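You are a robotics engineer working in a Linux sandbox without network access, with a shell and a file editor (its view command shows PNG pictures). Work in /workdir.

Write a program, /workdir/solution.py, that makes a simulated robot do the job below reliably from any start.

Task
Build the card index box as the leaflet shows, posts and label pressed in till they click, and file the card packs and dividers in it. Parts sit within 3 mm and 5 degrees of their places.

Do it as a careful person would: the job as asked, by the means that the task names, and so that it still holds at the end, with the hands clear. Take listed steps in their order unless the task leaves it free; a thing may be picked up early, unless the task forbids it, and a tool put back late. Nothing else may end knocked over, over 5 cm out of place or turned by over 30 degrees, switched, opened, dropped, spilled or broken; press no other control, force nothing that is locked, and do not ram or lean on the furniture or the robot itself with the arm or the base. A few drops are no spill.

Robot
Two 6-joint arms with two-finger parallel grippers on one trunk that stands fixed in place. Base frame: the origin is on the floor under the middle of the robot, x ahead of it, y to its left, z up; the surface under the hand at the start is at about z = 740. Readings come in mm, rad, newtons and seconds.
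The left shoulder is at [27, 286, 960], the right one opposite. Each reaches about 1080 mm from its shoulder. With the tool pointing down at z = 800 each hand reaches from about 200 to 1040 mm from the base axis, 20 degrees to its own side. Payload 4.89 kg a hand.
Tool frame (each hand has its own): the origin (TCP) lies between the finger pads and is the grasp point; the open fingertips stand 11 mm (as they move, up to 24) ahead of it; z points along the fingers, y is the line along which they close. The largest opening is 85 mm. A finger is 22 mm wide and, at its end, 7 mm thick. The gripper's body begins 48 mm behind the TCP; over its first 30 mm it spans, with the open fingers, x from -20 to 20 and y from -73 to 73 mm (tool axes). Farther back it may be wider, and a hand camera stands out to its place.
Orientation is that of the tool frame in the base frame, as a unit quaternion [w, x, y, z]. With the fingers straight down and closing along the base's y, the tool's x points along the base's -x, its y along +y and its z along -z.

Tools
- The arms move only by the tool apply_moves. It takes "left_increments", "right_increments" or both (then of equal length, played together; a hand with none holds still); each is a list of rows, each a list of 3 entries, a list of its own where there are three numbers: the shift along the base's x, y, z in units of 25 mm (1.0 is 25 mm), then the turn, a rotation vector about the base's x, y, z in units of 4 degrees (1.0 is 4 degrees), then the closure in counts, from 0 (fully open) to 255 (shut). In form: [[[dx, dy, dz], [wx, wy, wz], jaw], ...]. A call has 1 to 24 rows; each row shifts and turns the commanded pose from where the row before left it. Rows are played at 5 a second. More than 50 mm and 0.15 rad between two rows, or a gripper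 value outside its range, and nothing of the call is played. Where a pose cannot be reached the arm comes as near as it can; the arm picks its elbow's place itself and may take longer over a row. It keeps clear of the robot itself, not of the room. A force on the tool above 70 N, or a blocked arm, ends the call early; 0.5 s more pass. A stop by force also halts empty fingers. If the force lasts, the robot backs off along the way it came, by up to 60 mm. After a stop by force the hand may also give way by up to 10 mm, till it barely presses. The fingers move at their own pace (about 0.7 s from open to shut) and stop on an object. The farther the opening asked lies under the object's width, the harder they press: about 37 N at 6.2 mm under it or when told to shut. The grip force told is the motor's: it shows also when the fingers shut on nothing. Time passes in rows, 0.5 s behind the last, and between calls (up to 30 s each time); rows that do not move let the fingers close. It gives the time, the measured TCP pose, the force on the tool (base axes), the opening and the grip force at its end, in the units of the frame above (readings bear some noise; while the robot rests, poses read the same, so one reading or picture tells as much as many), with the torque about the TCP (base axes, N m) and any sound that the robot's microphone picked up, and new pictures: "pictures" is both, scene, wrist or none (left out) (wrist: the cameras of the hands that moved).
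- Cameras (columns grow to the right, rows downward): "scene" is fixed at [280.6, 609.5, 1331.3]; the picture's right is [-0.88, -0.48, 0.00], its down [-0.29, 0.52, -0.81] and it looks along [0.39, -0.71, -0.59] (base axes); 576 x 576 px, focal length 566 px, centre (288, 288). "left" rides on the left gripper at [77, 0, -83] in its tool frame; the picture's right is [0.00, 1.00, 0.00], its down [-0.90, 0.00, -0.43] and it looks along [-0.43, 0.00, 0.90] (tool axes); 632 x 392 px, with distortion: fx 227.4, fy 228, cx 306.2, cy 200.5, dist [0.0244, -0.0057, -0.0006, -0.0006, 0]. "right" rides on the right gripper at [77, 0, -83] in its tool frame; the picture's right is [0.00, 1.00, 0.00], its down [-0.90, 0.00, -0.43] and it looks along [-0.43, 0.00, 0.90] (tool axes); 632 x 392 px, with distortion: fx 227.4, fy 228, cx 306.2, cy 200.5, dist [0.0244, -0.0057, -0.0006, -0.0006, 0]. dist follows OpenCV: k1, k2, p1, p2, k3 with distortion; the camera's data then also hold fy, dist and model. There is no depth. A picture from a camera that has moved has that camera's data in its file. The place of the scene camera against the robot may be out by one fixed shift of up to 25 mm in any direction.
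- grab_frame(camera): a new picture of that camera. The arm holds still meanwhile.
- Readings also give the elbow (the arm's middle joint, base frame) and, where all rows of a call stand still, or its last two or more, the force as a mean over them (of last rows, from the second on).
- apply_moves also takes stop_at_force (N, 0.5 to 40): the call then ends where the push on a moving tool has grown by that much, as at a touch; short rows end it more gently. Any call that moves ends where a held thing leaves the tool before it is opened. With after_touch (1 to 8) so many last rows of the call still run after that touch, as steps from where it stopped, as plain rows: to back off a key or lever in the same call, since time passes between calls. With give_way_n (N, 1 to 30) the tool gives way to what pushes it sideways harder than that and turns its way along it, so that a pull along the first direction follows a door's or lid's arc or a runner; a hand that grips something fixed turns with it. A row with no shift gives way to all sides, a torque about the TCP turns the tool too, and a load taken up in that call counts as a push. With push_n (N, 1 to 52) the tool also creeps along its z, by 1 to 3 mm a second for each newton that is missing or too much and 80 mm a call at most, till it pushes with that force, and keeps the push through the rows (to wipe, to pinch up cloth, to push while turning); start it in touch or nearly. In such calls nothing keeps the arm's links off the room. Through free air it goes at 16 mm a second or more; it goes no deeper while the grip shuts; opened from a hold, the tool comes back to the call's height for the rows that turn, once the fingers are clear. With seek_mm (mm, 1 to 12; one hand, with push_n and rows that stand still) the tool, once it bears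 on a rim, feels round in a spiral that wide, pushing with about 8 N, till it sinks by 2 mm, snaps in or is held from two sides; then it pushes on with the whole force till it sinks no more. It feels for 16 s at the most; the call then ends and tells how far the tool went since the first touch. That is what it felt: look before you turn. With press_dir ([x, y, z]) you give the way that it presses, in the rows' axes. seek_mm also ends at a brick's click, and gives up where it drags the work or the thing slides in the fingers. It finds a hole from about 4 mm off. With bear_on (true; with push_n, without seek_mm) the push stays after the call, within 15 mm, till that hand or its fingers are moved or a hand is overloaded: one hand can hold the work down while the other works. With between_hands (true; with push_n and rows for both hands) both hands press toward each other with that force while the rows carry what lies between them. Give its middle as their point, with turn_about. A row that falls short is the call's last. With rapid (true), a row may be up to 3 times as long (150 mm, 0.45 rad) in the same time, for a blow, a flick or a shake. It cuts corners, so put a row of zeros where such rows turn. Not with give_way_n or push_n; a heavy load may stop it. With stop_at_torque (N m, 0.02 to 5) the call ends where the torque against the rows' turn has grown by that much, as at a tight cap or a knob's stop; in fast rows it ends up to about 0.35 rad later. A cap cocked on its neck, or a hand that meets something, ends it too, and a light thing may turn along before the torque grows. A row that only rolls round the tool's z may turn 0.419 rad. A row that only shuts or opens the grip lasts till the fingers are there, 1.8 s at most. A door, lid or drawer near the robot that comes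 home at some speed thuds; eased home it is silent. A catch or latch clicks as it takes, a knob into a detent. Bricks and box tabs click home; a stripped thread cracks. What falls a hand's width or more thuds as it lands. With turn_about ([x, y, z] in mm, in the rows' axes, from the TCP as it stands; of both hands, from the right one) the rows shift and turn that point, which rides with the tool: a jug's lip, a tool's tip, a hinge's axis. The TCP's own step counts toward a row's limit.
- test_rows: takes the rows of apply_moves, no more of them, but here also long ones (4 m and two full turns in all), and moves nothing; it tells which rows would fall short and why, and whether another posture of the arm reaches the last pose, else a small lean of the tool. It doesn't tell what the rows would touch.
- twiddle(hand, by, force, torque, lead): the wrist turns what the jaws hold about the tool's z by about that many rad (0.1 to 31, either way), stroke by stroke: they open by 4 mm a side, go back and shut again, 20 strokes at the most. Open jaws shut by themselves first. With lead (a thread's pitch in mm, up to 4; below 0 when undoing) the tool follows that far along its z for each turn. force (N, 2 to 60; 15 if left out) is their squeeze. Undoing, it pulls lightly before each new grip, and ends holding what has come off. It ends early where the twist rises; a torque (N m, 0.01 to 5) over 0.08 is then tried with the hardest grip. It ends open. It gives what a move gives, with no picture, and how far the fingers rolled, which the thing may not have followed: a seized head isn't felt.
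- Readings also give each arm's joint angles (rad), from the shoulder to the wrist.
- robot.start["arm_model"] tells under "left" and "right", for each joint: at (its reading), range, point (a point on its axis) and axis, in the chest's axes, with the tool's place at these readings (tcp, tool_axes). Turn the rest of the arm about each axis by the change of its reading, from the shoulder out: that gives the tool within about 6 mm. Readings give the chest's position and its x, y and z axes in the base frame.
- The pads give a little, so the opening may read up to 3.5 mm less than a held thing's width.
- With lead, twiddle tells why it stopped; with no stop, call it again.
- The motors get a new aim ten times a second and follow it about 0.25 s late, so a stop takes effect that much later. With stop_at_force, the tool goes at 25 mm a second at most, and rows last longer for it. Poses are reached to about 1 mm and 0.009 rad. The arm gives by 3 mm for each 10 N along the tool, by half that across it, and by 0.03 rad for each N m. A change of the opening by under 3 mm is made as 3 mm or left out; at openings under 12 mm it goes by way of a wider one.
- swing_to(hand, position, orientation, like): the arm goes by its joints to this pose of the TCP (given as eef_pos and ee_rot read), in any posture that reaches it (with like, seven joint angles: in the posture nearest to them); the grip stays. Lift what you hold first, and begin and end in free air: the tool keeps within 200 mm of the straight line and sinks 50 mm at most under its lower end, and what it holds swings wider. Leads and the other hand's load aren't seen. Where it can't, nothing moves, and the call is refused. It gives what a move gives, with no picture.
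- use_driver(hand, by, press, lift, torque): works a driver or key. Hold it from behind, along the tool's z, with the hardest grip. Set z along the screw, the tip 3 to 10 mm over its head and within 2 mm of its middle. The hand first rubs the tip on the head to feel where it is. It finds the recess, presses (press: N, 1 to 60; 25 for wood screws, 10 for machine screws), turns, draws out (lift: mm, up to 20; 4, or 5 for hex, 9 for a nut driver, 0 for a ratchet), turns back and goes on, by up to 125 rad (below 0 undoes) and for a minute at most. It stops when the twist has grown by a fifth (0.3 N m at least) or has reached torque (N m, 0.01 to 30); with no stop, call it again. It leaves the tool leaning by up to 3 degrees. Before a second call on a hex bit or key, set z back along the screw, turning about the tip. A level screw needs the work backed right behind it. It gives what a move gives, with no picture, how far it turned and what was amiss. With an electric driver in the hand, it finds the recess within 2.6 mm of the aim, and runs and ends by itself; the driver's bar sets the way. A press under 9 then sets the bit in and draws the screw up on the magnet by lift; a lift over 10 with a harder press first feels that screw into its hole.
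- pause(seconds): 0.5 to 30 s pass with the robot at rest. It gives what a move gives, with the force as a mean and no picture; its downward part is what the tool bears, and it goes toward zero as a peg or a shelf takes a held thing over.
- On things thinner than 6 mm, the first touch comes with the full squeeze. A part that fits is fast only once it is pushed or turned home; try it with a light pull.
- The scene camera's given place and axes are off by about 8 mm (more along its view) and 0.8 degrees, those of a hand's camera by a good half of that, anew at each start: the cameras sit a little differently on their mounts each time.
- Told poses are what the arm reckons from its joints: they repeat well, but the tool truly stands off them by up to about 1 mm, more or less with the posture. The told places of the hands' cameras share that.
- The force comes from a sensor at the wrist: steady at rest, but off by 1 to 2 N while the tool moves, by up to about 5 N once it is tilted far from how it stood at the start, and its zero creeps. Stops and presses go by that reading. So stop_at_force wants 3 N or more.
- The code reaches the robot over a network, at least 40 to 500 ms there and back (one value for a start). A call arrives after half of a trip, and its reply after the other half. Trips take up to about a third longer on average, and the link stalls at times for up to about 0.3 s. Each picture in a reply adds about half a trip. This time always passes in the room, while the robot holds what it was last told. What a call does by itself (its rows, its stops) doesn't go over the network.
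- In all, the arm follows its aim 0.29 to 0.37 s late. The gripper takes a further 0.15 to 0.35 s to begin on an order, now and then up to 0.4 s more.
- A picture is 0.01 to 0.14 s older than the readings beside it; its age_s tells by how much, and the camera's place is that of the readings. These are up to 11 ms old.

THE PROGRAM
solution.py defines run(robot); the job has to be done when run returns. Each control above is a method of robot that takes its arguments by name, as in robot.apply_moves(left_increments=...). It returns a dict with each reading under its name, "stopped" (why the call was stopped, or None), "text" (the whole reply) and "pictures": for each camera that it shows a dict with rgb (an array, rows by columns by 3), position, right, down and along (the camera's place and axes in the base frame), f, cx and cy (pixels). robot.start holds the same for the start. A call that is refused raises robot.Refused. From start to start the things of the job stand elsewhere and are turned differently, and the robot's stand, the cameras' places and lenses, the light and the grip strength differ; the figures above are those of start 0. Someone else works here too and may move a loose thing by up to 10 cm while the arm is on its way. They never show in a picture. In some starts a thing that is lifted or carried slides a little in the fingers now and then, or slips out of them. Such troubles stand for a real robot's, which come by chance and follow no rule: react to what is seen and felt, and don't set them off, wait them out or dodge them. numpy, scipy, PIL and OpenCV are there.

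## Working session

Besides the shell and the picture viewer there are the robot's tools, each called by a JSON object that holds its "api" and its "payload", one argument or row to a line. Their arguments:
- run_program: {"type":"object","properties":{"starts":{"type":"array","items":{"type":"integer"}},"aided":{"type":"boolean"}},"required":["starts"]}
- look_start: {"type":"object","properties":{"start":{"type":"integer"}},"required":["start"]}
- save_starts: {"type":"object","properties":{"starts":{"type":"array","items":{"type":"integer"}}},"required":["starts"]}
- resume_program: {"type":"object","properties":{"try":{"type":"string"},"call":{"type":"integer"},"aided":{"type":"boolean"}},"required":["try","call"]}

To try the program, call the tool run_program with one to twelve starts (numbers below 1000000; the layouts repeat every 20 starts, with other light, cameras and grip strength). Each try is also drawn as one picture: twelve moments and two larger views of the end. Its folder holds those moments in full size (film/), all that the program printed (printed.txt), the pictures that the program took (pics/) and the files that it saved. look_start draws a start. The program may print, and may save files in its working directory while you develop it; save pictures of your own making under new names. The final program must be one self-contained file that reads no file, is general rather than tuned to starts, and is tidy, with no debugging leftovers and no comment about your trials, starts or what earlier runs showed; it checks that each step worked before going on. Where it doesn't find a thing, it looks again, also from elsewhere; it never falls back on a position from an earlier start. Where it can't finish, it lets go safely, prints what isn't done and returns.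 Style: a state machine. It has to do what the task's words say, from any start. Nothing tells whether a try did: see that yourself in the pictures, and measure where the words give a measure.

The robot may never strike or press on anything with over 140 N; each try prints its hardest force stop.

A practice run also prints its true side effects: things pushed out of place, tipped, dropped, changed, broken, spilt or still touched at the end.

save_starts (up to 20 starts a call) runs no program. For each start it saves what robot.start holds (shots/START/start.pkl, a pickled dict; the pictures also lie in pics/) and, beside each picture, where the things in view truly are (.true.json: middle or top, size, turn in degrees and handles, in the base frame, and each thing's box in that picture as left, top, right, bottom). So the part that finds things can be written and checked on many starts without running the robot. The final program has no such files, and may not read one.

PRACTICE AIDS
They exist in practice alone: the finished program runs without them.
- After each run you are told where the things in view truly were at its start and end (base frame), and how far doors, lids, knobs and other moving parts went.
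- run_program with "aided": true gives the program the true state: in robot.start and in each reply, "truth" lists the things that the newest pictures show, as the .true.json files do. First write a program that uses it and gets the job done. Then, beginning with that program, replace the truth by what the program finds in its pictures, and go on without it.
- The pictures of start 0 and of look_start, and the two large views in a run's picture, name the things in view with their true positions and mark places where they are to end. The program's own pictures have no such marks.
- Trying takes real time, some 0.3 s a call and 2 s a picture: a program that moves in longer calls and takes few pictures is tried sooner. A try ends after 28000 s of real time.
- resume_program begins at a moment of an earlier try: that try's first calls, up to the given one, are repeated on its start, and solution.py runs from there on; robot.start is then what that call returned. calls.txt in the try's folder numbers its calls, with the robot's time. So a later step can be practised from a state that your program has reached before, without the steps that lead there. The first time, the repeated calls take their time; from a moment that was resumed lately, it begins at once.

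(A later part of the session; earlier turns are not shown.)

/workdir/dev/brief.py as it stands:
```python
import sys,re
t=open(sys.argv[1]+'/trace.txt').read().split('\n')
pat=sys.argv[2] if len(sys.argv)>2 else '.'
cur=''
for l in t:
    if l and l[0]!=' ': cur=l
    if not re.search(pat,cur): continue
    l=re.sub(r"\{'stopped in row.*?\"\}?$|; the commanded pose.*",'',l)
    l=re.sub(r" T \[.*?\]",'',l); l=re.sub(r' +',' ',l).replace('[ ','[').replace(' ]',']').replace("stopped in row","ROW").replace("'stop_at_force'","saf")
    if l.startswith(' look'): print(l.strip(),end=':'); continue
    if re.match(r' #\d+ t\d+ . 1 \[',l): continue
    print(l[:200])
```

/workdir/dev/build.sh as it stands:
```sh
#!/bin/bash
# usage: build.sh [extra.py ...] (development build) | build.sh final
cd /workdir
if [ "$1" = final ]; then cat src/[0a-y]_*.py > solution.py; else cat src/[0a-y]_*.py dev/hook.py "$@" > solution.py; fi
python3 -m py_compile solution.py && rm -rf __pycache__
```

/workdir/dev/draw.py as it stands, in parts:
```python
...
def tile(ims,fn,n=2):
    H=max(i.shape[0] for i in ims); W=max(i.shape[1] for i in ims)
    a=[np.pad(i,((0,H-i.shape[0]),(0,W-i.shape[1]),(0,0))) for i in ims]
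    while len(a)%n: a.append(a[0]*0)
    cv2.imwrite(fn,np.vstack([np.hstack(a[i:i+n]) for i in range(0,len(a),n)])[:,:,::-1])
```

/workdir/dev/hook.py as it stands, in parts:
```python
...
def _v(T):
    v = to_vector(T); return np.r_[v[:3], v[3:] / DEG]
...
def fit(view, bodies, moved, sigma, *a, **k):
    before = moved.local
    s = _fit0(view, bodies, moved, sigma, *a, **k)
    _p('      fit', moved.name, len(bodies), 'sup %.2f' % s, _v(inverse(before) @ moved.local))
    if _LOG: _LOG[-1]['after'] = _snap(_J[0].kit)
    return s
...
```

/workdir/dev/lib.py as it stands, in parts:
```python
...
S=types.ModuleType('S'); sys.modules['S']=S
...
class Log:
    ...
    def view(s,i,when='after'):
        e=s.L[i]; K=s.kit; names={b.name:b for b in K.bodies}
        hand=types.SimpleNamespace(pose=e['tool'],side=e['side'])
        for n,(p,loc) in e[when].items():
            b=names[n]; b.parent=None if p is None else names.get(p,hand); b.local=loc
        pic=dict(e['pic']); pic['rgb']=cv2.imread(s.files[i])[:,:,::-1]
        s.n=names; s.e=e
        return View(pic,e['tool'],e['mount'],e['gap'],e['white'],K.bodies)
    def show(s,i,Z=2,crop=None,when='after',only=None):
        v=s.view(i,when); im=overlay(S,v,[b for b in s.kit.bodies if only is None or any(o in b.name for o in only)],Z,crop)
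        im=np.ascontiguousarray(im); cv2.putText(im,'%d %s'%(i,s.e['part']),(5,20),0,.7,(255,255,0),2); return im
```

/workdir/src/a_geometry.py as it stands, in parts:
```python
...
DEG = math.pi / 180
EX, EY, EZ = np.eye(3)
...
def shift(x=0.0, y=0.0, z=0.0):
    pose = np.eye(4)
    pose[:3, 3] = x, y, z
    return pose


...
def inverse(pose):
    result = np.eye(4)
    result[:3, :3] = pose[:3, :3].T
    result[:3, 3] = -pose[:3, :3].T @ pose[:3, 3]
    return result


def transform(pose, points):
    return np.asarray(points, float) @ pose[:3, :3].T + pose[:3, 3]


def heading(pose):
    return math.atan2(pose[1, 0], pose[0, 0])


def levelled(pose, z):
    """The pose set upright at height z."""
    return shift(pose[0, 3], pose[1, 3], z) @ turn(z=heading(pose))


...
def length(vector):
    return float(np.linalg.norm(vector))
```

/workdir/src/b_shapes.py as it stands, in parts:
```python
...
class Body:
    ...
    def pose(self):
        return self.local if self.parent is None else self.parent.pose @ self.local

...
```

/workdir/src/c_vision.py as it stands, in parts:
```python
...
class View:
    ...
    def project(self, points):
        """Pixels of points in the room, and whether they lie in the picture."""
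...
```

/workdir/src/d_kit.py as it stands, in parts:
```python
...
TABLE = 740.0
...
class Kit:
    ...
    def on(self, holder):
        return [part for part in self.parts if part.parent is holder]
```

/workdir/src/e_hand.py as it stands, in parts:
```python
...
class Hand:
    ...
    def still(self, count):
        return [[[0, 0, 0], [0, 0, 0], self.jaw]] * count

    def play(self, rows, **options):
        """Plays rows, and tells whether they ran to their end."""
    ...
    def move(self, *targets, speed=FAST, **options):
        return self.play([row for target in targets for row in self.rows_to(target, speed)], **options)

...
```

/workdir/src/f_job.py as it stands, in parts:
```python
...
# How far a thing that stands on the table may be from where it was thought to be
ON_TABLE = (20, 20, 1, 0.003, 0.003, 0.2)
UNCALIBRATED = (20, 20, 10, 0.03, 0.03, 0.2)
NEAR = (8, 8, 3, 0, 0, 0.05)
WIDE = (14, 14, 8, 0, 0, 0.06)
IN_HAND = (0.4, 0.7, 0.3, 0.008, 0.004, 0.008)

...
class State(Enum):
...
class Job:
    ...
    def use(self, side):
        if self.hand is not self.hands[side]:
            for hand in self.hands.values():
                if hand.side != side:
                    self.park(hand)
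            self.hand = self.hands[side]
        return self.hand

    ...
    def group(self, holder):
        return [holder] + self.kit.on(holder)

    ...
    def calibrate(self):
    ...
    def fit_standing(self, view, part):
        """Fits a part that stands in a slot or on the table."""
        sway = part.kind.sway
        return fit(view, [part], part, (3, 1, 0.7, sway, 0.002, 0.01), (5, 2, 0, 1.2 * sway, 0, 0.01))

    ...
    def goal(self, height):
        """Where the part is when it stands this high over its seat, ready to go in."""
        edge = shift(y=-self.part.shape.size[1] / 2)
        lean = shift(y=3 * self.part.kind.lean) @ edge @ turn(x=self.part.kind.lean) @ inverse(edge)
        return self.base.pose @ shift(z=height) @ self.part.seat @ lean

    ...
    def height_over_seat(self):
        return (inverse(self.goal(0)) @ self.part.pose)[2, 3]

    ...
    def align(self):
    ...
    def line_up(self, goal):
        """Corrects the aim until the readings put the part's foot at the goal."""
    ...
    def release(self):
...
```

View /workdir/start0/pics/000_scene.png

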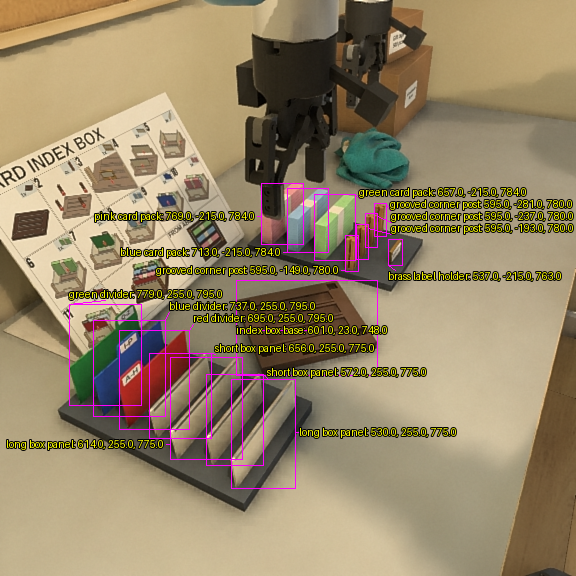

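```bash
cd /workdir; python3 dev/brief.py runs/012_start5 'green divider' | head -90
```

```text
FIND green divider
 #265 t566 l 17 [733.5 297.9 897.8] e [0.14 0.6 -0.85] F [-0.3 0.1 0.5] gap 20.1 0.1 
look 56: fit panel rack 1 sup 0.91 [1.28 1.18 1.72 0.43 0.2 -0.3]
 fit green divider 1 sup 0.84 [-3.07 -0.63 -0.4 2.87 -0.03 -0.67]
 -> truth [0.1 0.3 -2.2 1. 2.] base [1.2 -0.8 -0.2 0.4 0.]
GRASP green divider
 #267 t569 l 4 [783. 222. 900.4] e [-1.42 -0.27 -0.81] F [-0.4 0.2 -0.1] gap 20.1 0.0 
 #268 t572 l 9 {saf: 8} [783.7 222.6 855.5] e [-0.72 0.33 -0.71] F [-0.2 0.1 0.2] gap 20.1 0.1 
 #269 t574 l 4 [783.9 222.6 855.5] e [-0.52 0.33 -0.71] F [0.8 -0.1 0.1] gap 1.9 33.4 
 #270 t575 l 4 [783.9 222.5 875.7] e [-0.52 0.23 -0.51] F [-0.2 0.4 -0.3] gap 1.9 33.6 
CARRY green divider
 #271 t580 l 16 [629.9 -28.4 974.1] e [-0.66 -0.13 -0.9] F [0.1 0.5 -0.2] gap 1.9 33.7 
look 57: fit green divider 1 sup 0.93 [0.05 -1.08 -0.01 -0.02 -0.01 0.45]
 fit base 7 sup 0.86 [0.9 0.11 -0.17 0.32 0.09 0.01]
 -> truth [1.4 1.2 -3.3 -0.2 0.] base [0.3 -0.9 0.2 0.4 0.]
ALIGN green divider
 #273 t586 l 11 {saf: 6} [629.9 -29.4 873.3] e [0.45 -0.5 0.14] F [0.3 0.3 0.] gap 1.9 33.3 
look 58: fit green divider 1 sup 0.91 [-0.04 -0.94 0.01 0. 0. 0.35]
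 fit base 7 sup 0.91 [0.13 -0.37 -0.52 0.19 -0.08 0.01]
 -> off seat [-0.27 1.15 19.1 0.27 0.12 -0.02]
 -> truth [1.2 0. -2.7 -0.6 0.] base [0.2 -0.6 0.5 0.4 0.]
INSERT green divider
 #275 t588 l 2 [629.7 -28.6 865.2] e [0.45 -0.25 0.44] F [-0.5 0.4 3.1] gap 1.9 32.9 
 #276 t590 l 2 [628.8 -28.6 865.5] e [0.44 -0.43 1.35] F [0.5 0.5 4.] gap 1.9 33.2 
 at [0.27 0.07 10.83 0.29 0.25 0.11]
 #277 t591 l 5 {saf: 5} [628.8 -28.7 865.5] e [0.44 -0.53 14.18] F [0.1 0.5 1.] gap 1.9 33.6 ROW 3 (left hand): touch
 at [0.48 -0.07 10.76 0.16 0.15 0.11]
 -> off seat [0.61 0.1 17.56 0.16 0.15 -0.]
ALIGN green divider
 #279 t593 l 1 {saf: 6} [628.8 -28.8 872.6] e [-0.81 -0.03 -0.25] F [-0.4 0.3 -1.1] gap 1.9 33.4 
look 59: fit green divider 1 sup 0.88 [-0.03 -0.28 0.01 0.15 0. -0.07]
 fit base 7 sup 0.92 [0.09 -0.04 -0.64 0.2 -0.12 0.]
 -> off seat [0. 0.84 18.18 0.41 0.14 -0.44]
 -> truth [0.9 0.5 -2.7 -0.2 0.] base [0.1 -0.5 0.6 0.4 0.]
INSERT green divider
 #281 t595 l 2 [629.2 -28.7 865.6] e [0.06 -0.71 0.94] F [-0.1 0. 1.4] gap 1.9 33.5 
 #282 t596 l 2 [629.2 -28.7 865.4] e [-0.31 -0.74 1.58] F [0.1 0.2 3.2] gap 1.9 33.3 
 #283 t598 l 2 [630.6 -28. 863.2] e [0.25 0.02 -0.14] F [-0.1 0. -0.2] gap 1.9 33.2 
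 #284 t599 l 2 [629.6 -28.5 865.3] e [-0.16 0.07 0.23] F [0. 0. -0.1] gap 1.9 33.6 
 #285 t600 l 2 [630.1 -29. 865.3] e [-0.08 -0.38 0.6] F [0.4 0.6 1.5] gap 1.9 33.6 
 #286 t601 l 2 [630.2 -28. 865.2] e [0.11 0.16 0.87] F [-0.7 -0.1 1.9] gap 1.9 33.3 
 #287 t603 l 2 [630.1 -28.1 865.2] e [-0.01 0.58 1.06] F [-0.1 0.4 2.5] gap 1.9 33.3 
 #288 t604 l 2 [630.4 -29.2 864.] e [0.38 -0.07 0.13] F [1. 1.1 0.2] gap 1.9 33.4 
 at [-0.67 0.57 9.24 -0.07 0.01 0.02]
 #289 t606 l 4 {saf: 5} [630.2 -29.5 857.7] e [0.18 -0.37 5.07] F [0.6 0.8 1.1] gap 1.9 34.0 ROW 4 (left hand): touch
 at [-0.83 0.84 3.11 -0.04 0.23 0.02]
 #290 t607 l 2 [630.4 -29.6 872.4] e [0.2 -0.1 -0.19] F [-0.4 0.3 -0.6] gap 1.9 33.7 
 -> off seat [0.46 0.42 17.26 -0.37 -0.53 0.03]
ALIGN green divider
 #291 t608 l 1 {saf: 6} [629.4 -28.7 873.] e [-0.2 -0.06 0.24] F [0.1 0.3 -0.8] gap 1.9 32.9 
look 60: fit green divider 1 sup 0.91 [-0.05 -0.95 0.02 -0.12 0. 0.19]
 fit base 7 sup 0.89 [0.24 -0.05 -0.54 0.19 -0.12 0.02]
 -> off seat [0.85 -1.42 18.44 -0.63 -0.46 0.3]
 -> truth [1. 0.7 -3. 0.1 1.] base [-0.2 -0.5 0.5 0.4 0.]
INSERT green divider
 #293 t610 l 2 [629.6 -28.3 865.5] e [0.25 0.41 0.65] F [0.2 0.5 2.4] gap 1.9 34.1 
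 #294 t612 l 2 [629.6 -28.1 865.5] e [0.33 0.29 1.16] F [-0.2 0.5 3.7] gap 1.9 33.8 
 at [-0.04 0.18 10.51 0.35 -0.19 -0.07]
 #295 t613 l 5 {saf: 5} [629.8 -28.2 865.4] e [0.53 0.19 13.57] F [-0.4 0.6 1.1] gap 1.9 34.1 ROW 3 (left hand): touch
 at [0. 0.38 10.33 0.33 -0.31 -0.18]
 -> off seat [0.17 0.23 17.31 0.35 -0.19 -0.18]
ALIGN green divider
 #297 t615 l 1 {saf: 6} [628.7 -28.6 872.6] e [-0.66 0.08 -0.25] F [0.2 -0.2 -0.6] gap 1.9 32.8 
look 61: fit green divider 1 sup 0.91 [-0.01 -0.97 0.01 -0.08 -0.01 0.29]
 fit base 7 sup 0.92 [-0.17 0.01 -0.56 0.18 -0.13 -0.04]
 -> off seat [0.62 -0.47 18.39 -0.11 0.14 -0.04]
 -> truth [0.9 0.2 -2.9 -0.6 0.] base [0. -0.5 0.6 0.4 0.]
INSERT green divider
 #299 t617 l 2 [629.9 -28.9 865.4] e [0.56 0.03 0.67] F [-1.2 0.4 2.8] gap 1.9 32.9 
 #300 t618 l 2 [628.9 -29.8 865.4] e [0.46 -0.68 1.48] F [-1.1 0.8 4.] gap 1.9 33.6 
 #301 t620 l 2 [628.7 -28.3 865.2] e [0.39 0.06 2.17] F [0.2 0.1 6.4] gap 1.9 33.1 
 #302 t621 l 2 [629. -28.8 865.2] e [0.43 0.06 2.77] F [-0.3 0.1 6.8] gap 1.9 32.9 
 at [0.17 -0.02 10.52 -0.01 0.21 -0.05]
 #303 t622 l 5 {saf: 5} [629.1 -29.2 865.3] e [0.53 -0.34 15.39] F [-0.2 0.4 1.5] gap 1.9 33.4 ROW 3 (left hand): touch
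 at [0.15 0.18 10.63 -0.13 0.22 -0.05]
 -> off seat [0.64 0. 17.54 -0.14 0.11 -0.05]
ALIGN green divider
 #305 t624 l 1 {saf: 6} [629.2 -27.8 872.6] e [-0.36 0.86 -0.24] F [-0.1 -0.4 -0.9] gap 1.9 33.7 
look 62: fit green divider 1 sup 0.91 [-0.02 -0.95 0.01 -0.1 0. 0.22]
 fit base 7 sup 0.90 [-0.15 0.02 -0.58 0.26 -0.07 -0.]
 -> off seat [-0.31 -1.07 17.99 -0.2 0.1 -0.1]
 -> truth [1. 1. -2.5 -0.5 0.] base [0.2 -0.5 0.6 0.4 0.]
INSERT green divider
 #307 t627 l 2 [629.3 -29.4 865.8] e [-0.12 -0.55 1.05] F [-0.3 -0.3 2.5] gap 1.9 33.5 
 #308 t628 l 2 [628.9 -28.6 865.5] e [-0.5 -0.44 1.84] F [-1.7 -0.2 3.5] gap 1.9 32.8 
 #309 t629 l 2 [629.3 -28.7 865.3] e [-0.45 -0.64 2.43] F [-2.2 -0.4 4.5] gap 1.9 33.2 
 at [-0.24 0.02 10.68 -0.1 0.27 -0.12]
 #310 t631 l 5 {saf: 5} [629.5 -29. 865.] e [-0.25 -0.94 14.8] F [0.3 0.1 -0.7] gap 1.9 33.9 ROW 3 (left hand): touch
 at [0.07 0.22 10.21 -0.13 0.04 -0.]
 -> off seat [0.2 0.03 17.3 -0.02 0.03 -0.]
```

```bash
cd /workdir; cat > dev/tstat.py <<'E'
import sys,glob,re,numpy as np,collections
np.set_printoptions(precision=2,suppress=True,linewidth=200)
R=collections.defaultdict(list)
for d in sorted(sum([glob.glob('/workdir/runs/%s_start*'%a) for a in sys.argv[1:]],[])):
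    cur='';first=set()
    for l in open(d+'/trace.txt'):
        if l[0]!=' ': cur=l.strip()
        m=re.match(r'\s+-> truth \[(.*?)\] base (?:\[(.*?)\])?',l)
        if m:
            st,name=cur.split(' ',1)
            if (cur) in first: continue
            first.add(cur)
            a=np.array(m.group(1).split(),float); k=re.sub(r' \d','',name); k='panel' if 'panel' in k else 'pack' if 'pack' in k else k
            if st=='FIND': R[st,k].append(a[:4])
            if st=='ALIGN' and m.group(2): R[st,k].append(np.r_[a[:4],np.array(m.group(2).split(),float)[:4]])
        m=re.match(r'\s+fit (panel rack|card rack|base) \d+ sup (\S+) \[(.*?)\]',l)
        if m and cur.startswith(('FIND','ALIGN')) and abs(float(m.group(3).split()[0]))<5 and float(m.group(2))>.55:
            R['fit',m.group(1)].append(np.array(m.group(3).split(),float)[2:5])
for k in sorted(R):
    a=np.array(R[k]); print(k,len(a),'mean',a.mean(0),'sd',a.std(0))
E
python3 dev/tstat.py 012; python3 dev/brief.py runs/012_start2 'post 4' | grep -v '^ #.* r 2 \[' | head -50
```

```text
('ALIGN', 'blue divider') 1 mean [ 0.1  1.3 -0.2  0.1 -0.2 -0.5 -0.4  0.1] sd [0. 0. 0. 0. 0. 0. 0. 0.]
('ALIGN', 'green divider') 5 mean [ 1.08  0.44 -0.06 -0.06  0.34 -0.24  0.06  0.1 ] sd [0.72 0.61 1.41 0.33 0.16 0.48 0.36 0.26]
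('ALIGN', 'label holder') 5 mean [ 0.8  -0.32  0.84  0.12  0.56 -0.64  0.08  0.2 ] sd [0.9  0.39 0.54 0.37 0.5  0.49 0.3  0.24]
('ALIGN', 'pack') 7 mean [ 0.61 -0.39 -0.01  0.1   0.91 -0.79 -0.07  0.17] sd [0.64 0.43 0.49 0.21 0.51 0.35 0.38 0.17]
('ALIGN', 'panel') 20 mean [-0.03  0.05 -0.23  0.11  0.23 -0.11 -0.12  0.07] sd [0.33 0.63 0.42 0.49 0.56 0.48 0.21 0.24]
('ALIGN', 'post') 24 mean [ 0.76 -0.19  1.5   0.18  0.71 -0.41  0.15  0.28] sd [1.52 0.47 0.53 0.3  0.76 0.62 0.35 0.27]
('ALIGN', 'red divider') 1 mean [ 0.   0.9 -0.4 -0.2 -0.4 -0.6 -0.2  0. ] sd [0. 0. 0. 0. 0. 0. 0. 0.]
('FIND', 'blue divider') 1 mean [0.1 0.2 0.3 0.3] sd [0. 0. 0. 0.]
('FIND', 'green divider') 5 mean [ 0.62  0.2  -0.04  0.42] sd [0.79 0.38 1.27 0.53]
('FIND', 'label holder') 5 mean [ 0.12 -0.48  0.9   0.22] sd [0.64 0.56 0.36 0.22]
('FIND', 'pack') 9 mean [-0.24 -0.34  0.08  0.2 ] sd [0.83 0.44 0.33 0.12]
('FIND', 'panel') 20 mean [-0.27 -0.14  0.05  0.02] sd [0.33 0.6  0.29 0.15]
('FIND', 'post') 24 mean [ 0.2  -1.    1.63  0.2 ] sd [0.94 0.53 0.42 0.43]
('FIND', 'red divider') 1 mean [ 0.   0.5 -0.1  0.1] sd [0. 0. 0. 0.]
('fit', 'base') 94 mean [-0.05 -0.   -0.  ] sd [0.34 0.11 0.11]
('fit', 'card rack') 44 mean [-0.21  0.11 -0.04] sd [0.37 0.09 0.09]
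('fit', 'panel rack') 27 mean [-0.15  0.05  0.01] sd [0.5  0.12 0.08]
FIND post 4
 #125 t262 r 24 [511.7 -355.6 974.9] e [16.61 25.48 114.48] F [0. 0.1 -0.5] gap 32.0 0.0 
 #126 t264 r 6 [494.5 -381. 860.2] e [-0.59 0.08 -0.22] F [0.1 0.2 -0.1] gap 32.0 0.0 
look 28: fit card rack 6 sup 0.86 [0.09 -0.21 -0.56 0.03 0.04 0.06]
 fit post 4 1 sup 0.95 [1.29 0.63 -1.68 0.01 -0.03 0.51]
 -> truth [-1.5 -0.5 2.3 -0.6 0.] base [-0.5 0.2 0.6 -0.3 0.]
GRASP post 4
 #128 t267 r 3 [545.1 -382.3 858.4] e [-0.48 0.23 -0.4] F [-0.3 0. -0.6] gap 32.0 0.0 
 #129 t270 r 9 {saf: 8} [545.3 -382.7 813.7] e [-0.28 -0.17 -0.1] F [-0.2 0. -0.3] gap 32.0 0.1 
 #130 t272 r 4 [545.4 -382.7 813.7] e [-0.18 -0.17 -0.1] F [-0.2 0. -0.1] gap 15.8 34.4 
 #131 t273 r 4 [545.2 -382.4 834.5] e [-0.38 0.13 0.7] F [0.1 -0.3 -0.3] gap 15.8 34.3 
CARRY post 4
 #132 t279 r 24 [675. -98. 975.3] e [-27.07 -56.25 0.3] F [-0.6 -0.3 0.1] gap 15.8 34.8 
 #133 t281 r 5 [700.8 -41.4 975.2] e [-1.27 0.35 0.2] F [0. -0.6 0.] gap 15.8 34.8 
look 29: fit post 4 1 sup 0.91 [-0.04 -0.72 0.01 -0.21 0.13 -0.11]
 fit base 4 sup 0.90 [-0.15 0.2 -0.71 -0.08 -0.11 0.04]
 -> truth [-1.1 0.2 2.5 0. 0.] base [-0.3 0. 0.7 -0.3 0.]
ALIGN post 4
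 #135 t289 r 14 {saf: 6} [702.1 -41.5 835.] e [0.81 0.13 -0.52] F [-0.2 0.1 -0.4] gap 15.8 34.7 
look 30: fit post 4 1 sup 0.89 [-0.12 -0.52 0.07 0.01 0.15 0.01]
 fit base 4 sup 0.84 [-0.16 -0.18 -0.5 -0.04 -0.2 -0.04]
 -> off seat [0.37 -0.22 17.67 -0.04 0.03 0.14]
 -> truth [-1. -0.2 2.5 -0.4 0.] base [-0.2 0.2 0.5 -0.3 0.]
INSERT post 4
 at [-0.28 0.03 9.34 -0.04 0. 0.25]
 #142 t298 r 4 {saf: 9} [701.5 -42.2 823.8] e [0.54 -0.14 8.06] F [-0.2 0. 0.6] gap 15.8 34.2 ROW 4 (right hand): touch
 at [-0.16 -0.24 6.04 -0.04 0. 0.25]
 -> off seat [-0.17 -0.15 17.54 -0.04 0. 0.25]
ALIGN post 4
 #144 t300 r 1 {saf: 6} [701.4 -42.2 835.4] e [0.02 -0.2 -0.36] F [-0.3 0.3 -0.5] gap 15.8 34.7 
look 31: fit post 4 1 sup 0.88 [-0.07 -0.41 0.11 0.12 0.14 0.]
 fit base 4 sup 0.84 [-0.19 0.03 -0.43 -0.07 -0.2 0.02]
 -> off seat [-0.6 0.4 17.7 0.1 0.04 0.13]
 -> truth [-1.2 -0.4 2.4 -0.4 0.] base [0. 0.2 0.4 -0.3 0.]
INSERT post 4
 at [0.66 -0.47 9.99 0.1 -0.01 0.22]
 #154 t312 r 4 {saf: 9} [702. -41.9 823.7] e [1.33 0.56 7.7] F [0.1 0.2 0.7] gap 15.8 34.0 ROW 4 (right hand): touch
 at [0.55 -0.51 5.89 0.1 -0.01 0.22]
 -> off seat [0.87 -0.17 18.49 0.1 -0.01 0.22]
ALIGN post 4
 #156 t314 r 1 {saf: 6} [701. -42.4 836.1] e [-0.16 -0.25 0.29] F [0.3 0.1 -0.3] gap 15.8 34.8 
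look 32: fit post 4 1 sup 0.88 [-0.06 -0.41 0.12 0.13 0.14 0.03]
 fit base 4 sup 0.84 [0.08 0.18 -0.35 -0.06 -0.18 0.03]
 -> off seat [-1.01 0.37 18.46 0.1 0.02 -0.37]
 -> truth [-0.9 -0.6 1.6 0. 0.] base [-0. -0. 0.4 -0.3 0.]
INSERT post 4
 at [0.07 0.08 10.05 0.11 -0.03 -0.29]
 #163 t323 r 5 {saf: 9} [701.4 -41.8 823.9] e [0.74 0.63 7.42] F [0. 0.9 0.3] gap 15.8 35.2 ROW 5 (right hand): touch
 at [0.27 -0.14 6.05 0.11 -0.03 -0.29]
 -> off seat [0.17 -0.33 17.25 0.11 -0.03 -0.29]
```

```bash
cd /workdir; python3 - <<'E'
import glob,json,collections
c=collections.Counter()
for f in glob.glob('shots/*/pics/*scene.true.json'):
    for t in (lambda j: j if isinstance(j,list) else j.get('things',j))(json.load(open(f))):
        c[t['name'],tuple(t['size']),t.get('centre',t.get('top'))[2]]+=1
for k in sorted(c): print(k,c[k])
E
cd dev; python3 - <<'E'
from lib import *
g=Log('012_start2')
ims=[]
for i,n in ((28,'post 4'),(30,'post 4')):
    v=g.view(i); p=g.n[n]; c=v.project(transform(p.pose,[0,0,34]))[0].astype(int)
    crop=[c[0]-50,c[1]-55,c[0]+50,c[1]+55]
    ims.append(g.show(i,5,crop)); ims.append(g.show(i,5,crop,only=['zzz']))
tile(ims,'/workdir/pics/a.png',4)
E
```

```text
('blue card pack', (127.0, 22.0, 76.0), 778.0) 2
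('blue card pack', (127.0, 22.0, 76.0), 784.0) 18
('blue divider', (127.0, 2.0, 98.0), 795.0) 20
('brass label holder', (50.0, 5.0, 34.0), 763.0) 20
('green card pack', (127.0, 22.0, 76.0), 778.0) 2
('green card pack', (127.0, 22.0, 76.0), 784.0) 18
('green divider', (127.0, 2.0, 98.0), 795.0) 20
('grooved corner post', (16.0, 16.0, 68.0), 780.0) 80
('index box base', (178.0, 167.0, 16.0), 748.0) 20
('long box panel', (141.0, 3.0, 58.0), 775.0) 39
('panel rack', (170.0, 290.0, 18.0), 749.0) 1
('pink card pack', (127.0, 22.0, 76.0), 778.0) 1
('pink card pack', (127.0, 22.0, 76.0), 784.0) 19
('red divider', (127.0, 2.0, 98.0), 795.0) 20
('short box panel', (115.0, 3.0, 58.0), 775.0) 40
```

View /workdir/pics/a.png

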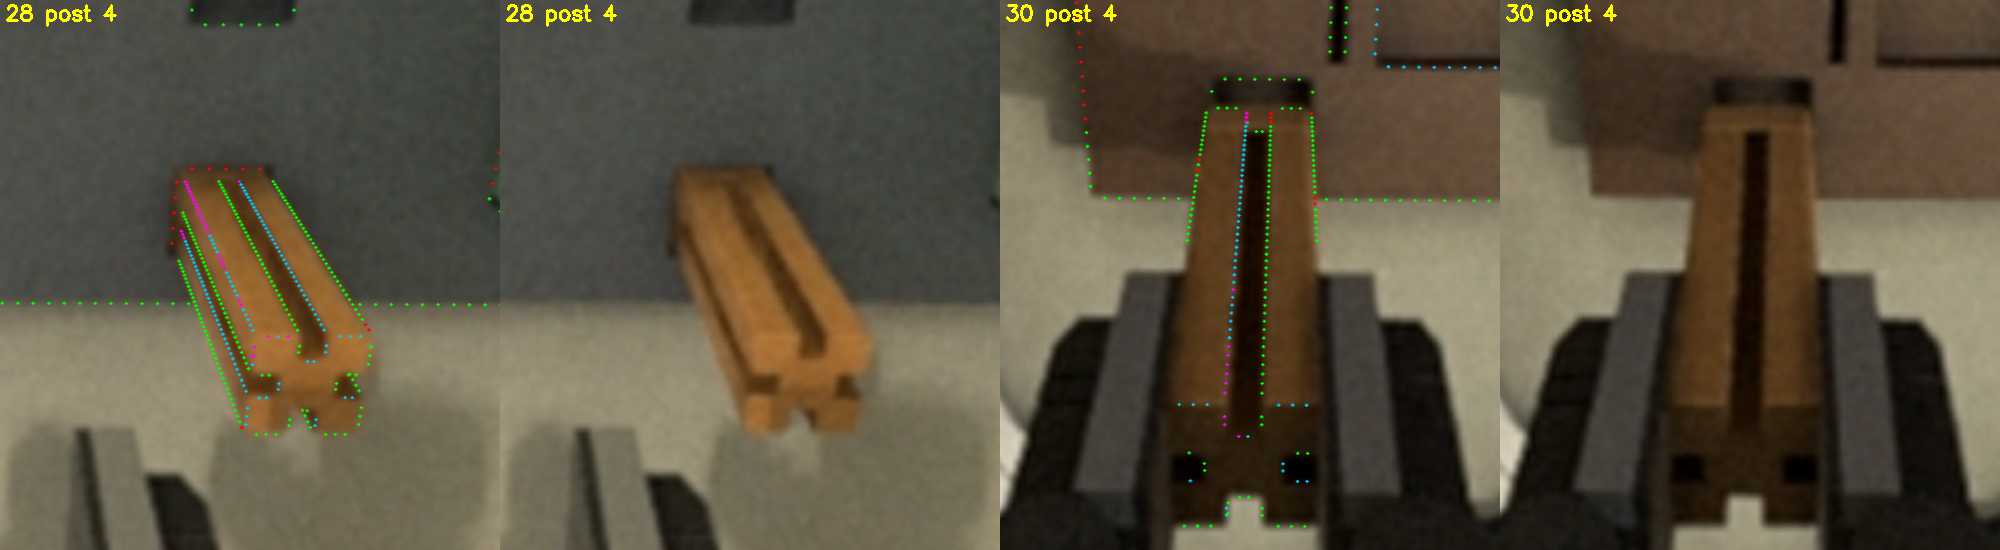

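```bash
cd /workdir/dev; cat > ev.py <<'E'
"""offline: redo FIND + ALIGN fits of logged aided runs with the present src, compare with truth"""
from lib import *
import re,collections
def pairs(run):
    cur='';out={}
    for l in open(run+'/trace.txt'):
        if l[0]!=' ': cur=l.strip()
        m=re.match(r'    look (\d+)',l)
        if m and ' ' in cur:
            st,name=cur.split(' ',1); d=out.setdefault(name,{})
            if st=='FIND' and 'CARRY' not in d: d[st]=int(m.group(1))
            elif st in('CARRY','ALIGN'): d.setdefault(st,int(m.group(1)))
    return {k:v for k,v in out.items() if len(v)==3}
def terr(e,b):
    c = transform(b.pose, [0, 0, b.shape.size[2] / 2])
    T = [t for t in e['truth'] if sorted(t['size']) == sorted(b.shape.size.tolist())]
    if not T: return None
    t = min(T, key=lambda t: length(t['centre'] - c))
    return t['centre'] - c, (t['yaw'] - heading(b.pose) / DEG + 90) % 180 - 90, c
LOGS={}
def evaluate(runs,stand,held,base,kinds=None,verbose=False):
    R=collections.defaultdict(list)
    for run in sorted(sum([glob.glob('/workdir/runs/%s_start*'%a) for a in runs],[])):
        if run not in LOGS: LOGS[run]=Log(run),pairs(run)
        g,P=LOGS[run]
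        for name,d in P.items():
            k=name.split()[0] if name.startswith(('post','label')) else name.split()[1]
            if kinds and k not in kinds: continue
            v=g.view(d['FIND']); p=g.n[name]; old=levelled(p.pose,p.pose[2,3])
            if p.parent is None: continue
            p.local=p.slot; stand(v,p); new=levelled(p.pose,p.pose[2,3]); dx,_,dz=(inverse(old)@new)[:3,3]
            f=terr(g.e,p)
            g.view(d['CARRY'],'before'); H=p.local@shift(dx,0,dz)
            v=g.view(d['ALIGN']); p.local=H
            held(v,p,shift(*inverse(H)[:3,3])); base(v,g.kit)
            a,b=terr(g.e,p),terr(g.e,g.kit.base)
            if a is None or b is None or f is None: continue
            rel=(a[0]-b[0]-np.cross(EZ*b[1]*DEG,a[2]-b[2]))@p.pose[:3,:3]
            R[k].append(np.r_[f[0]@new[:3,:3],rel,a[1]-b[1]])
            if verbose: print(run[-10:],name,R[k][-1])
    for k in R:
        a=np.array(R[k]); print('%-8s'%k,len(a),'mean',a.mean(0),'sd',a.std(0))
    return R
def mk(table=(20,20,1,.003,.003,.2),zs=.7,inh=S.IN_HAND,tb=None):
    def tr(v,h,kit,sig):
        h.local=levelled(h.local,TABLE); fit(v,[h]+[p for p in kit.on(h) if p.kind.sway<.04],h,sig,NEAR)
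    def stand(v,p):
        kit=types.SimpleNamespace(on=lambda h:[b for b in v.bodies if b.parent is h])
        tr(v,p.parent,kit,table); s=p.kind.sway
        fit(v,[p],p,(3,1,zs,s,.002*zs/.7,.01),(5,2,0,1.2*s,0,.01))
    def held(v,p,c): fit(v,[p],p,inh,None,c)
    def base(v,kit): tr(v,kit.base,kit,tb or table)
    return stand,held,base
if __name__=='__main__':
    print('old'); evaluate(['012'],*mk())
    print('tight'); evaluate(['012'],*mk((20,20,.02,.0001,.0001,.2),.02,(.4,.7,.02,.008,.004,.008)))
    print('tight rack only'); evaluate(['012'],*mk((20,20,.02,.0001,.0001,.2),.02,(.4,.7,.02,.008,.004,.008),(20,20,1,.003,.003,.2)))
    print('mid'); evaluate(['012'],*mk((20,20,.1,.0005,.0005,.2),.02,(.4,.7,.02,.008,.002,.008)))
E
time python3 ev.py
```

```text
old
post     24 mean [ 0.2  -1.01  1.63  0.1   0.2   1.36 -0.11] sd [0.95 0.53 0.41 1.04 0.55 0.53 0.36]
label    5 mean [ 0.13 -0.5   0.88 -0.03  0.32  0.73 -0.09] sd [0.63 0.56 0.37 0.63 0.31 0.44 0.26]
panel    20 mean [-0.26 -0.14  0.06 -0.11  0.05 -0.1   0.05] sd [0.33 0.6  0.29 0.55 0.69 0.42 0.37]
pack     6 mean [ 0.07 -0.49  0.01 -0.14  0.49 -0.12 -0.11] sd [0.8  0.36 0.36 0.34 0.47 0.42 0.22]
divider  7 mean [ 0.47  0.25  0.03  0.68  0.93 -0.07 -0.14] sd [0.72 0.32 1.1  0.58 0.53 1.45 0.38]
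tight
post     24 mean [ 0.08 -0.47  0.02  0.01  0.25  0.08 -0.11] sd [0.8  0.65 0.01 0.59 0.59 0.31 0.36]
label    5 mean [-0.84 -0.17  0.01 -1.09  0.28  0.01 -0.03] sd [2.25 0.63 0.01 1.7  0.42 0.39 0.3 ]
panel    20 mean [-0.24 -0.12  0.04 -0.12  0.04 -0.24  0.06] sd [0.34 0.59 0.01 0.57 0.66 0.41 0.37]
pack     6 mean [ 0.08 -0.48  0.02 -0.06  0.51  0.06 -0.12] sd [0.8  0.4  0.02 0.33 0.44 0.18 0.24]
divider  7 mean [ 0.36  0.15  0.07  0.52  0.88 -0.07 -0.07] sd [0.85 0.42 0.04 0.55 0.63 0.33 0.27]
tight rack only
post     24 mean [ 0.08 -0.47  0.02  0.02  0.2  -0.06 -0.12] sd [0.8  0.65 0.01 0.64 0.54 0.49 0.36]
label    5 mean [-0.84 -0.17  0.01 -1.1   0.32 -0.07 -0.05] sd [2.25 0.63 0.01 1.71 0.35 0.35 0.29]
panel    20 mean [-0.24 -0.12  0.04 -0.11  0.05 -0.12  0.05] sd [0.34 0.59 0.01 0.55 0.68 0.43 0.37]
pack     6 mean [ 0.08 -0.48  0.02 -0.06  0.49  0.1  -0.12] sd [0.8  0.4  0.02 0.33 0.52 0.34 0.24]
divider  7 mean [ 0.36  0.15  0.07  0.49  0.85 -0.03 -0.07] sd [0.85 0.42 0.04 0.56 0.61 0.43 0.25]
mid
post     24 mean [ 0.07 -0.53  0.2   0.02  0.24  0.18 -0.11] sd [0.71 0.61 0.19 0.58 0.57 0.35 0.36]
label    5 mean [-0.78 -0.25  0.12 -1.06  0.32  0.04 -0.05] sd [2.16 0.57 0.14 1.65 0.39 0.43 0.29]
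panel    20 mean [-0.25 -0.13  0.12 -0.12  0.03 -0.13  0.06] sd [0.33 0.59 0.06 0.56 0.67 0.42 0.37]
pack     6 mean [ 0.08 -0.51  0.22 -0.02  0.47  0.26 -0.13] sd [0.8  0.38 0.21 0.34 0.47 0.3  0.24]
divider  7 mean [ 0.23  0.27 -0.    0.41  0.95 -0.11 -0.12] sd [0.76 0.35 0.15 0.66 0.54 0.36 0.4 ]
real	1m46.709s
user	2m52.748s
sys	0m2.691s
```

```bash
cd /workdir/dev; cat > ev1.py <<'E'
from ev import *
evaluate(['012'],*mk((20,20,.05,.0002,.0002,.2),.02,(.4,.7,.02,.008,.002,.008)),kinds=['label'],verbose=True)
E
python3 ev1.py; python3 - <<'E'
from ev import *
ims=[]
for s in (0,1,3,4,5):
    run='/workdir/runs/012_start%d'%s; g=Log(run); d=pairs(run)['label holder']
    for i in (d['FIND'],d['ALIGN']):
        v=g.view(i); p=g.n['label holder']; c=v.project(transform(p.pose,[0,0,17]))[0].astype(int)
        crop=[c[0]-50,c[1]-60,c[0]+50,c[1]+60]
        ims.append(g.show(i,4,crop,only=['label','base'] if s%2 else ['zzz']))
tile(ims[0::2]+ims[1::2],'/workdir/pics/a.png',5)
E
```

```text
012_start0 label holder [-0.37  0.03  0.07 -1.13 -0.    0.44  0.13]
012_start1 label holder [-5.34  0.17  0.05 -4.23 -0.26 -0.33  0.46]
012_start3 label holder [ 0.75 -0.86 -0.03  0.67  0.58 -0.58 -0.27]
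012_start4 label holder [ 0.96  0.66  0.1   0.26  0.27  0.31 -0.33]
012_start5 label holder [-0.33 -0.93  0.01 -1.11  0.89  0.19 -0.19]
label    5 mean [-0.87 -0.18  0.04 -1.11  0.3   0.   -0.04] sd [2.3  0.62 0.05 1.72 0.41 0.39 0.3 ]
```

View /workdir/pics/a.png

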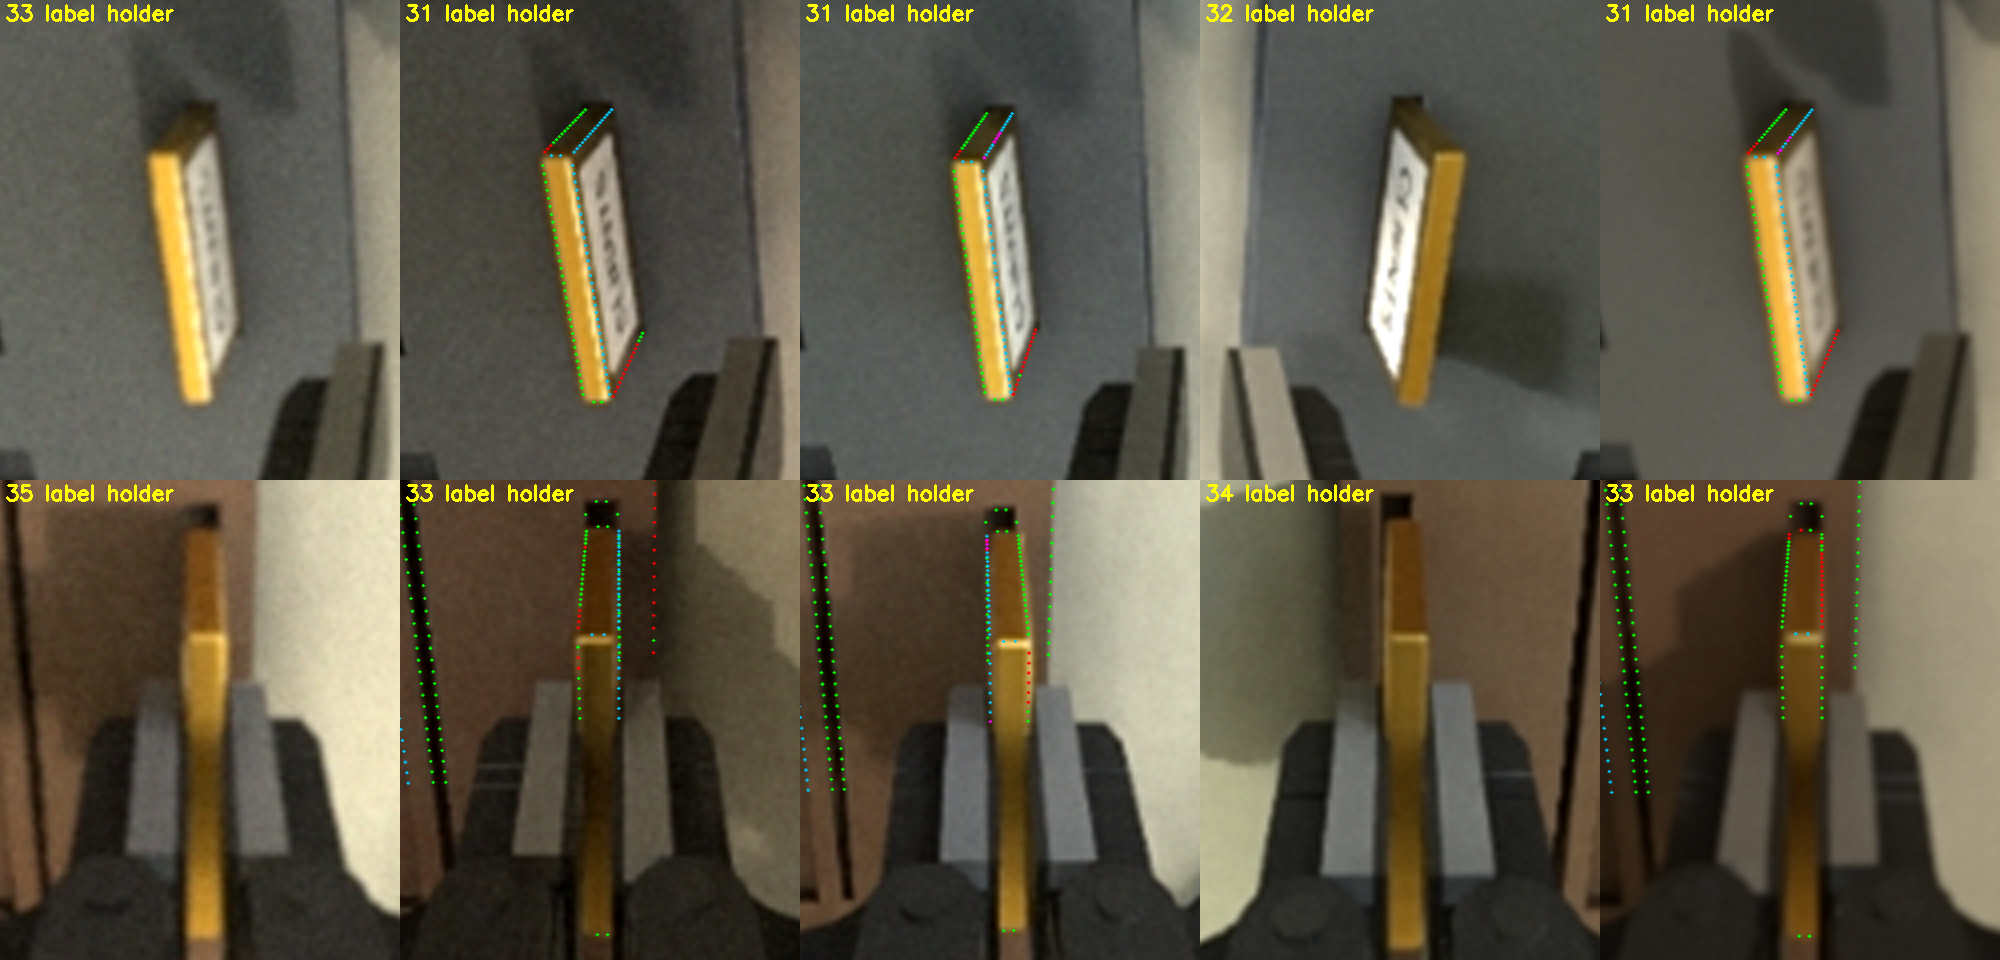

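```bash
cd /workdir; python3 - <<'E'
import re
f='src/f_job.py'; s=open(f).read()
s=s.replace("ON_TABLE = (20, 20, 1, 0.003, 0.003, 0.2)","ON_TABLE = (20, 20, 0.05, 0.0002, 0.0002, 0.2)")
s=s.replace("IN_HAND = (0.4, 0.7, 0.3, 0.008, 0.004, 0.008)","IN_HAND = (0.4, 0.7, 0.02, 0.008, 0.002, 0.008)")
s=s.replace("(3, 1, 0.7, sway, 0.002, 0.01), (5, 2, 0, 1.2 * sway, 0, 0.01))","(part.kind.slack[0] / 2, 1, 0.02, sway, 0.0002, 0.01),\n                   (part.kind.slack[0] / 2, 2, 0, 1.2 * sway, 0, 0.01))")
open(f,'w').write(s)
E
cat > dev/x2.py <<'E'

def _fetch(job, name):
    job.part = [p for p in job.kit.parts if p.name == name][0]; job.use(job.part.kind.side); job.misses = 0
    st = State.FIND
    while st is not State.INSERT: st = getattr(job, st.name.lower())()
def _off(job): return _v(inverse(job.goal(0)) @ job.part.pose)
def _DEV(job):
    job.calibrate()
    for name, offs in (('post 1', [(1, 0), (0, -1), (-1.5, 1.5), (2.5, -1), (0.5, 0.5)]), ('label holder', [(1, 0), (0, -1), (-1.5, 1.5), (2.5, -1)]),
                       ('green divider', [(0, 1), (0, -1), (1.5, 0), (-1.5, 1), (0, 0.6)]), ('blue divider', [(0, 1), (0, -1), (1.5, 0), (-1.5, 1)])):
        _fetch(job, name); hand, part = job.hand, job.part
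        for dx, dy in offs:
            b0 = job.base.pose
            job.line_up(job.goal(part.kind.entry + 2) @ shift(dx, dy))
            hand.move(shift(z=-5) @ hand.aim, speed=3, stop_at_force=4)
            a = _off(job); t0 = hand.reply['time_s']
            hand.play(hand.still(2), push_n=8, seek_mm=4); hand.aim = hand.pose
            b = _off(job); txt = hand.reply['text']; t1 = hand.reply['time_s']
            F = hand.force
            hand.move(shift(z=part.kind.entry + 10 - job.height_over_seat()) @ hand.aim, speed=3)
            job.align()
            print(name, (dx, dy), 'touch', a[[0, 1, 2, 5]], 'after', b[[0, 1, 2, 5]], 't %.0f' % (t1 - t0), 'F', F, 'base', _v(inverse(b0) @ job.base.pose)[[0, 1, 5]])
        job.line_up(job.goal(part.kind.entry + 2))
        hand.play(hand.still(2), push_n=8, seek_mm=4); hand.aim = hand.pose
        print(_off(job), hand.reply['text'][:300])
        job.release()
E
dev/build.sh dev/x2.py
```

```text
(no output)
```

{"api": "run_program", "payload": {
  "starts": [5],
  "aided": true
}}

```text
start 5: the program ran to its end; ended at 676 s after 271 calls; force stops 0; side effects: none; picture: runs/013_start5/film.png
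truly, at the start (base frame, mm): index box base middle [663.0, 11.0, 748.0], turned -165.0 degrees; long box panel middle [533.0, 259.0, 775.0], turned -89.0 degrees; short box panel middle [575.0, 260.0, 775.0], turned -89.0 degrees; long box panel middle [618.0, 261.0, 775.0], turned -89.0 degrees; short box panel middle [659.0, 261.0, 775.0], turned -89.0 degrees; red divider middle [698.0, 262.0, 795.0], turned -89.0 degrees; blue divider middle [740.0, 263.0, 795.0], turned -89.0 degrees; green divider middle [782.0, 264.0, 795.0], turned -89.0 degrees; pink card pack middle [769.0, -215.0, 784.0], turned -90.0 degrees; blue card pack middle [713.0, -215.0, 784.0], turned -90.0 degrees; green card pack middle [657.0, -215.0, 784.0], turned -90.0 degrees; grooved corner post middle [595.0, -149.0, 780.0], turned -90.0 degrees; grooved corner post middle [595.0, -193.0, 780.0], turned -90.0 degrees; grooved corner post middle [595.0, -237.0, 780.0], turned -90.0 degrees; grooved corner post middle [595.0, -281.0, 780.0], turned -90.0 degrees; brass label holder middle [537.0, -215.0, 763.0], turned -90.0 degrees
truly, at the end (base frame, mm): index box base middle [659.0, 10.0, 748.0], turned -167.0 degrees; long box panel middle [533.0, 259.0, 775.0], turned -89.0 degrees; short box panel middle [575.0, 260.0, 775.0], turned -89.0 degrees; long box panel middle [617.0, 261.0, 775.0], turned -89.0 degrees; short box panel middle [659.0, 261.0, 775.0], turned -89.0 degrees; red divider middle [698.0, 262.0, 795.0], turned -89.0 degrees; blue divider middle [659.0, 11.0, 797.0], turned -167.0 degrees; green divider middle [664.0, -15.0, 797.0], turned -167.0 degrees; pink card pack middle [769.0, -215.0, 784.0], turned -90.0 degrees; blue card pack middle [713.0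, -215.0, 784.0], turned -90.0 degrees; green card pack middle [657.0, -215.0, 784.0], turned -90.0 degrees; grooved corner post middle [747.0, -41.0, 783.0], turned -168.0 degrees; grooved corner post middle [595.0, -193.0, 780.0], turned -90.0 degrees; grooved corner post middle [595.0, -237.0, 780.0], turned -90.0 degrees; grooved corner post middle [595.0, -281.0, 780.0], turned -90.0 degrees; brass label holder middle [642.0, 82.0, 765.0], turned -167.0 degrees
uch [-1.85  1.25  5.21 -0.01] after [-1.91  1.43 -0.2   0.11] t 18 F [-0.11  0.44  4.6 ] base [0. 0. 0.]
label holder (2.5, -1) touch [ 2.21 -1.32  5.41 -0.01] after [ 2.19 -1.28 -0.39 -0.46] t 18 F [-0.25  0.46  4.52] base [0. 0. 0.]
[-0.45 -0.52 -0.7  -0.2   0.28 -0.22] time_s: 359.4
left_eef_pos: [601.1, 399.9, 1120.1]
left_ee_rot: [0.001, 0.0, 1.0, 0.0]
left_wrist_force: [-0.4, 0.0, -0.3]
left_mean force: [-0.31, -0.14, -0.36]
left_ft_torque: [0.0, -0.06, 0.01]
left_finger_gap: 85.1
left_gripper_force: 0.1
left_joint angles: [-0.213, 0.077, 0.0, 1.55, 1.628, 1.57
green divider (0, 1) touch [-0.14  0.9   8.13  0.32] after [-4.24  0.03  3.88  0.21] t 8 F [-1.49 -0.35  6.77] base [-1.31  0.35  0.15]
green divider (0, -1) touch [-0.08 -0.91  6.96  0.14] after [ 1.32 -0.94 -0.39  0.25] t 3 F [-1.59 -0.13  5.18] base [ 0.07 -0.01  0.02]
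green divider (1.5, 0) touch [ 1.34 -0.54  4.88  0.25] after [-0.27  1.14  0.65 -0.22] t 18 F [0.58 0.44 7.17] base [ 1.88  1.2  -1.26]
green divider (-1.5, 1) touch [-1.5   1.    7.75 -0.1 ] after [-8.19 -0.98  4.6  -0.1 ] t 8 F [-0.07  0.02  6.94] base [ 0.19  0.09 -0.  ]
green divider (0, 0.6) touch [-0.11  0.97  7.57 -0.  ] after [ 0.87 -0.57 -0.52 -0.12] t 9 F [ 0.33 -0.08  6.94] base [-0.12 -0.24 -0.08]
[-1.83  1.6   0.07  0.14  0.71 -0.37] time_s: 530.1
left_eef_pos: [620.4, -29.0, 855.5]
left_ee_rot: [0.006, -0.1, 0.995, 0.0]
left_wrist_force: [3.0, 0.9, 6.9]
left_mean force: [0.62, 0.18, 7.15]
left_ft_torque: [0.03, -0.16, 0.0]
left_finger_gap: 1.9
left_gripper_force: 33.5
left_joint angles: [0.49, 0.67, 0.0, 1.426, 2.107, 1.578, 0.
blue divider (0, 1) touch [0.25 1.6  8.12 0.12] after [-0.37 -0.49 -0.17  0.12] t 6 F [-0.86  0.05  6.71] base [-0.17 -0.24 -0.02]
blue divider (0, -1) touch [ 0.21 -0.65  5.42 -0.01] after [ 0.31 -0.21 -0.57  0.68] t 18 F [-0.26  0.2   7.36] base [ 0.39 -0.77  1.5 ]
blue divider (1.5, 0) touch [ 1.62 -0.4   7.24  0.06] after [4.75 2.15 4.24 0.64] t 17 F [0.89 0.88 7.29] base [0.04 0.65 0.14]
blue divider (-1.5, 1) touch [-1.67  1.26 10.03 -0.12] after [-1.53  0.09 -0.36 -0.01] t 12 F [-0.54  0.03  6.91] base [0.01 0.08 0.03]
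[-3.28 -0.63 -0.6  -1.32  1.05  0.21] time_s: 672.3
left_eef_pos: [657.7, 13.4, 855.3]
left_ee_rot: [0.008, -0.114, 0.993, 0.012]
left_wrist_force: [-0.3, 0.5, 0.7]
left_mean force: [0.06, 0.5, 6.4]
left_ft_torque: [-0.02, 0.02, 0.04]
left_finger_gap: 1.9
left_gripper_force: 33.4
left_joint angles: [0.421, 0.686, 0.0, 1.396, 2.086, 1.59
cpu 14 s, 271 calls, 46 looks
```

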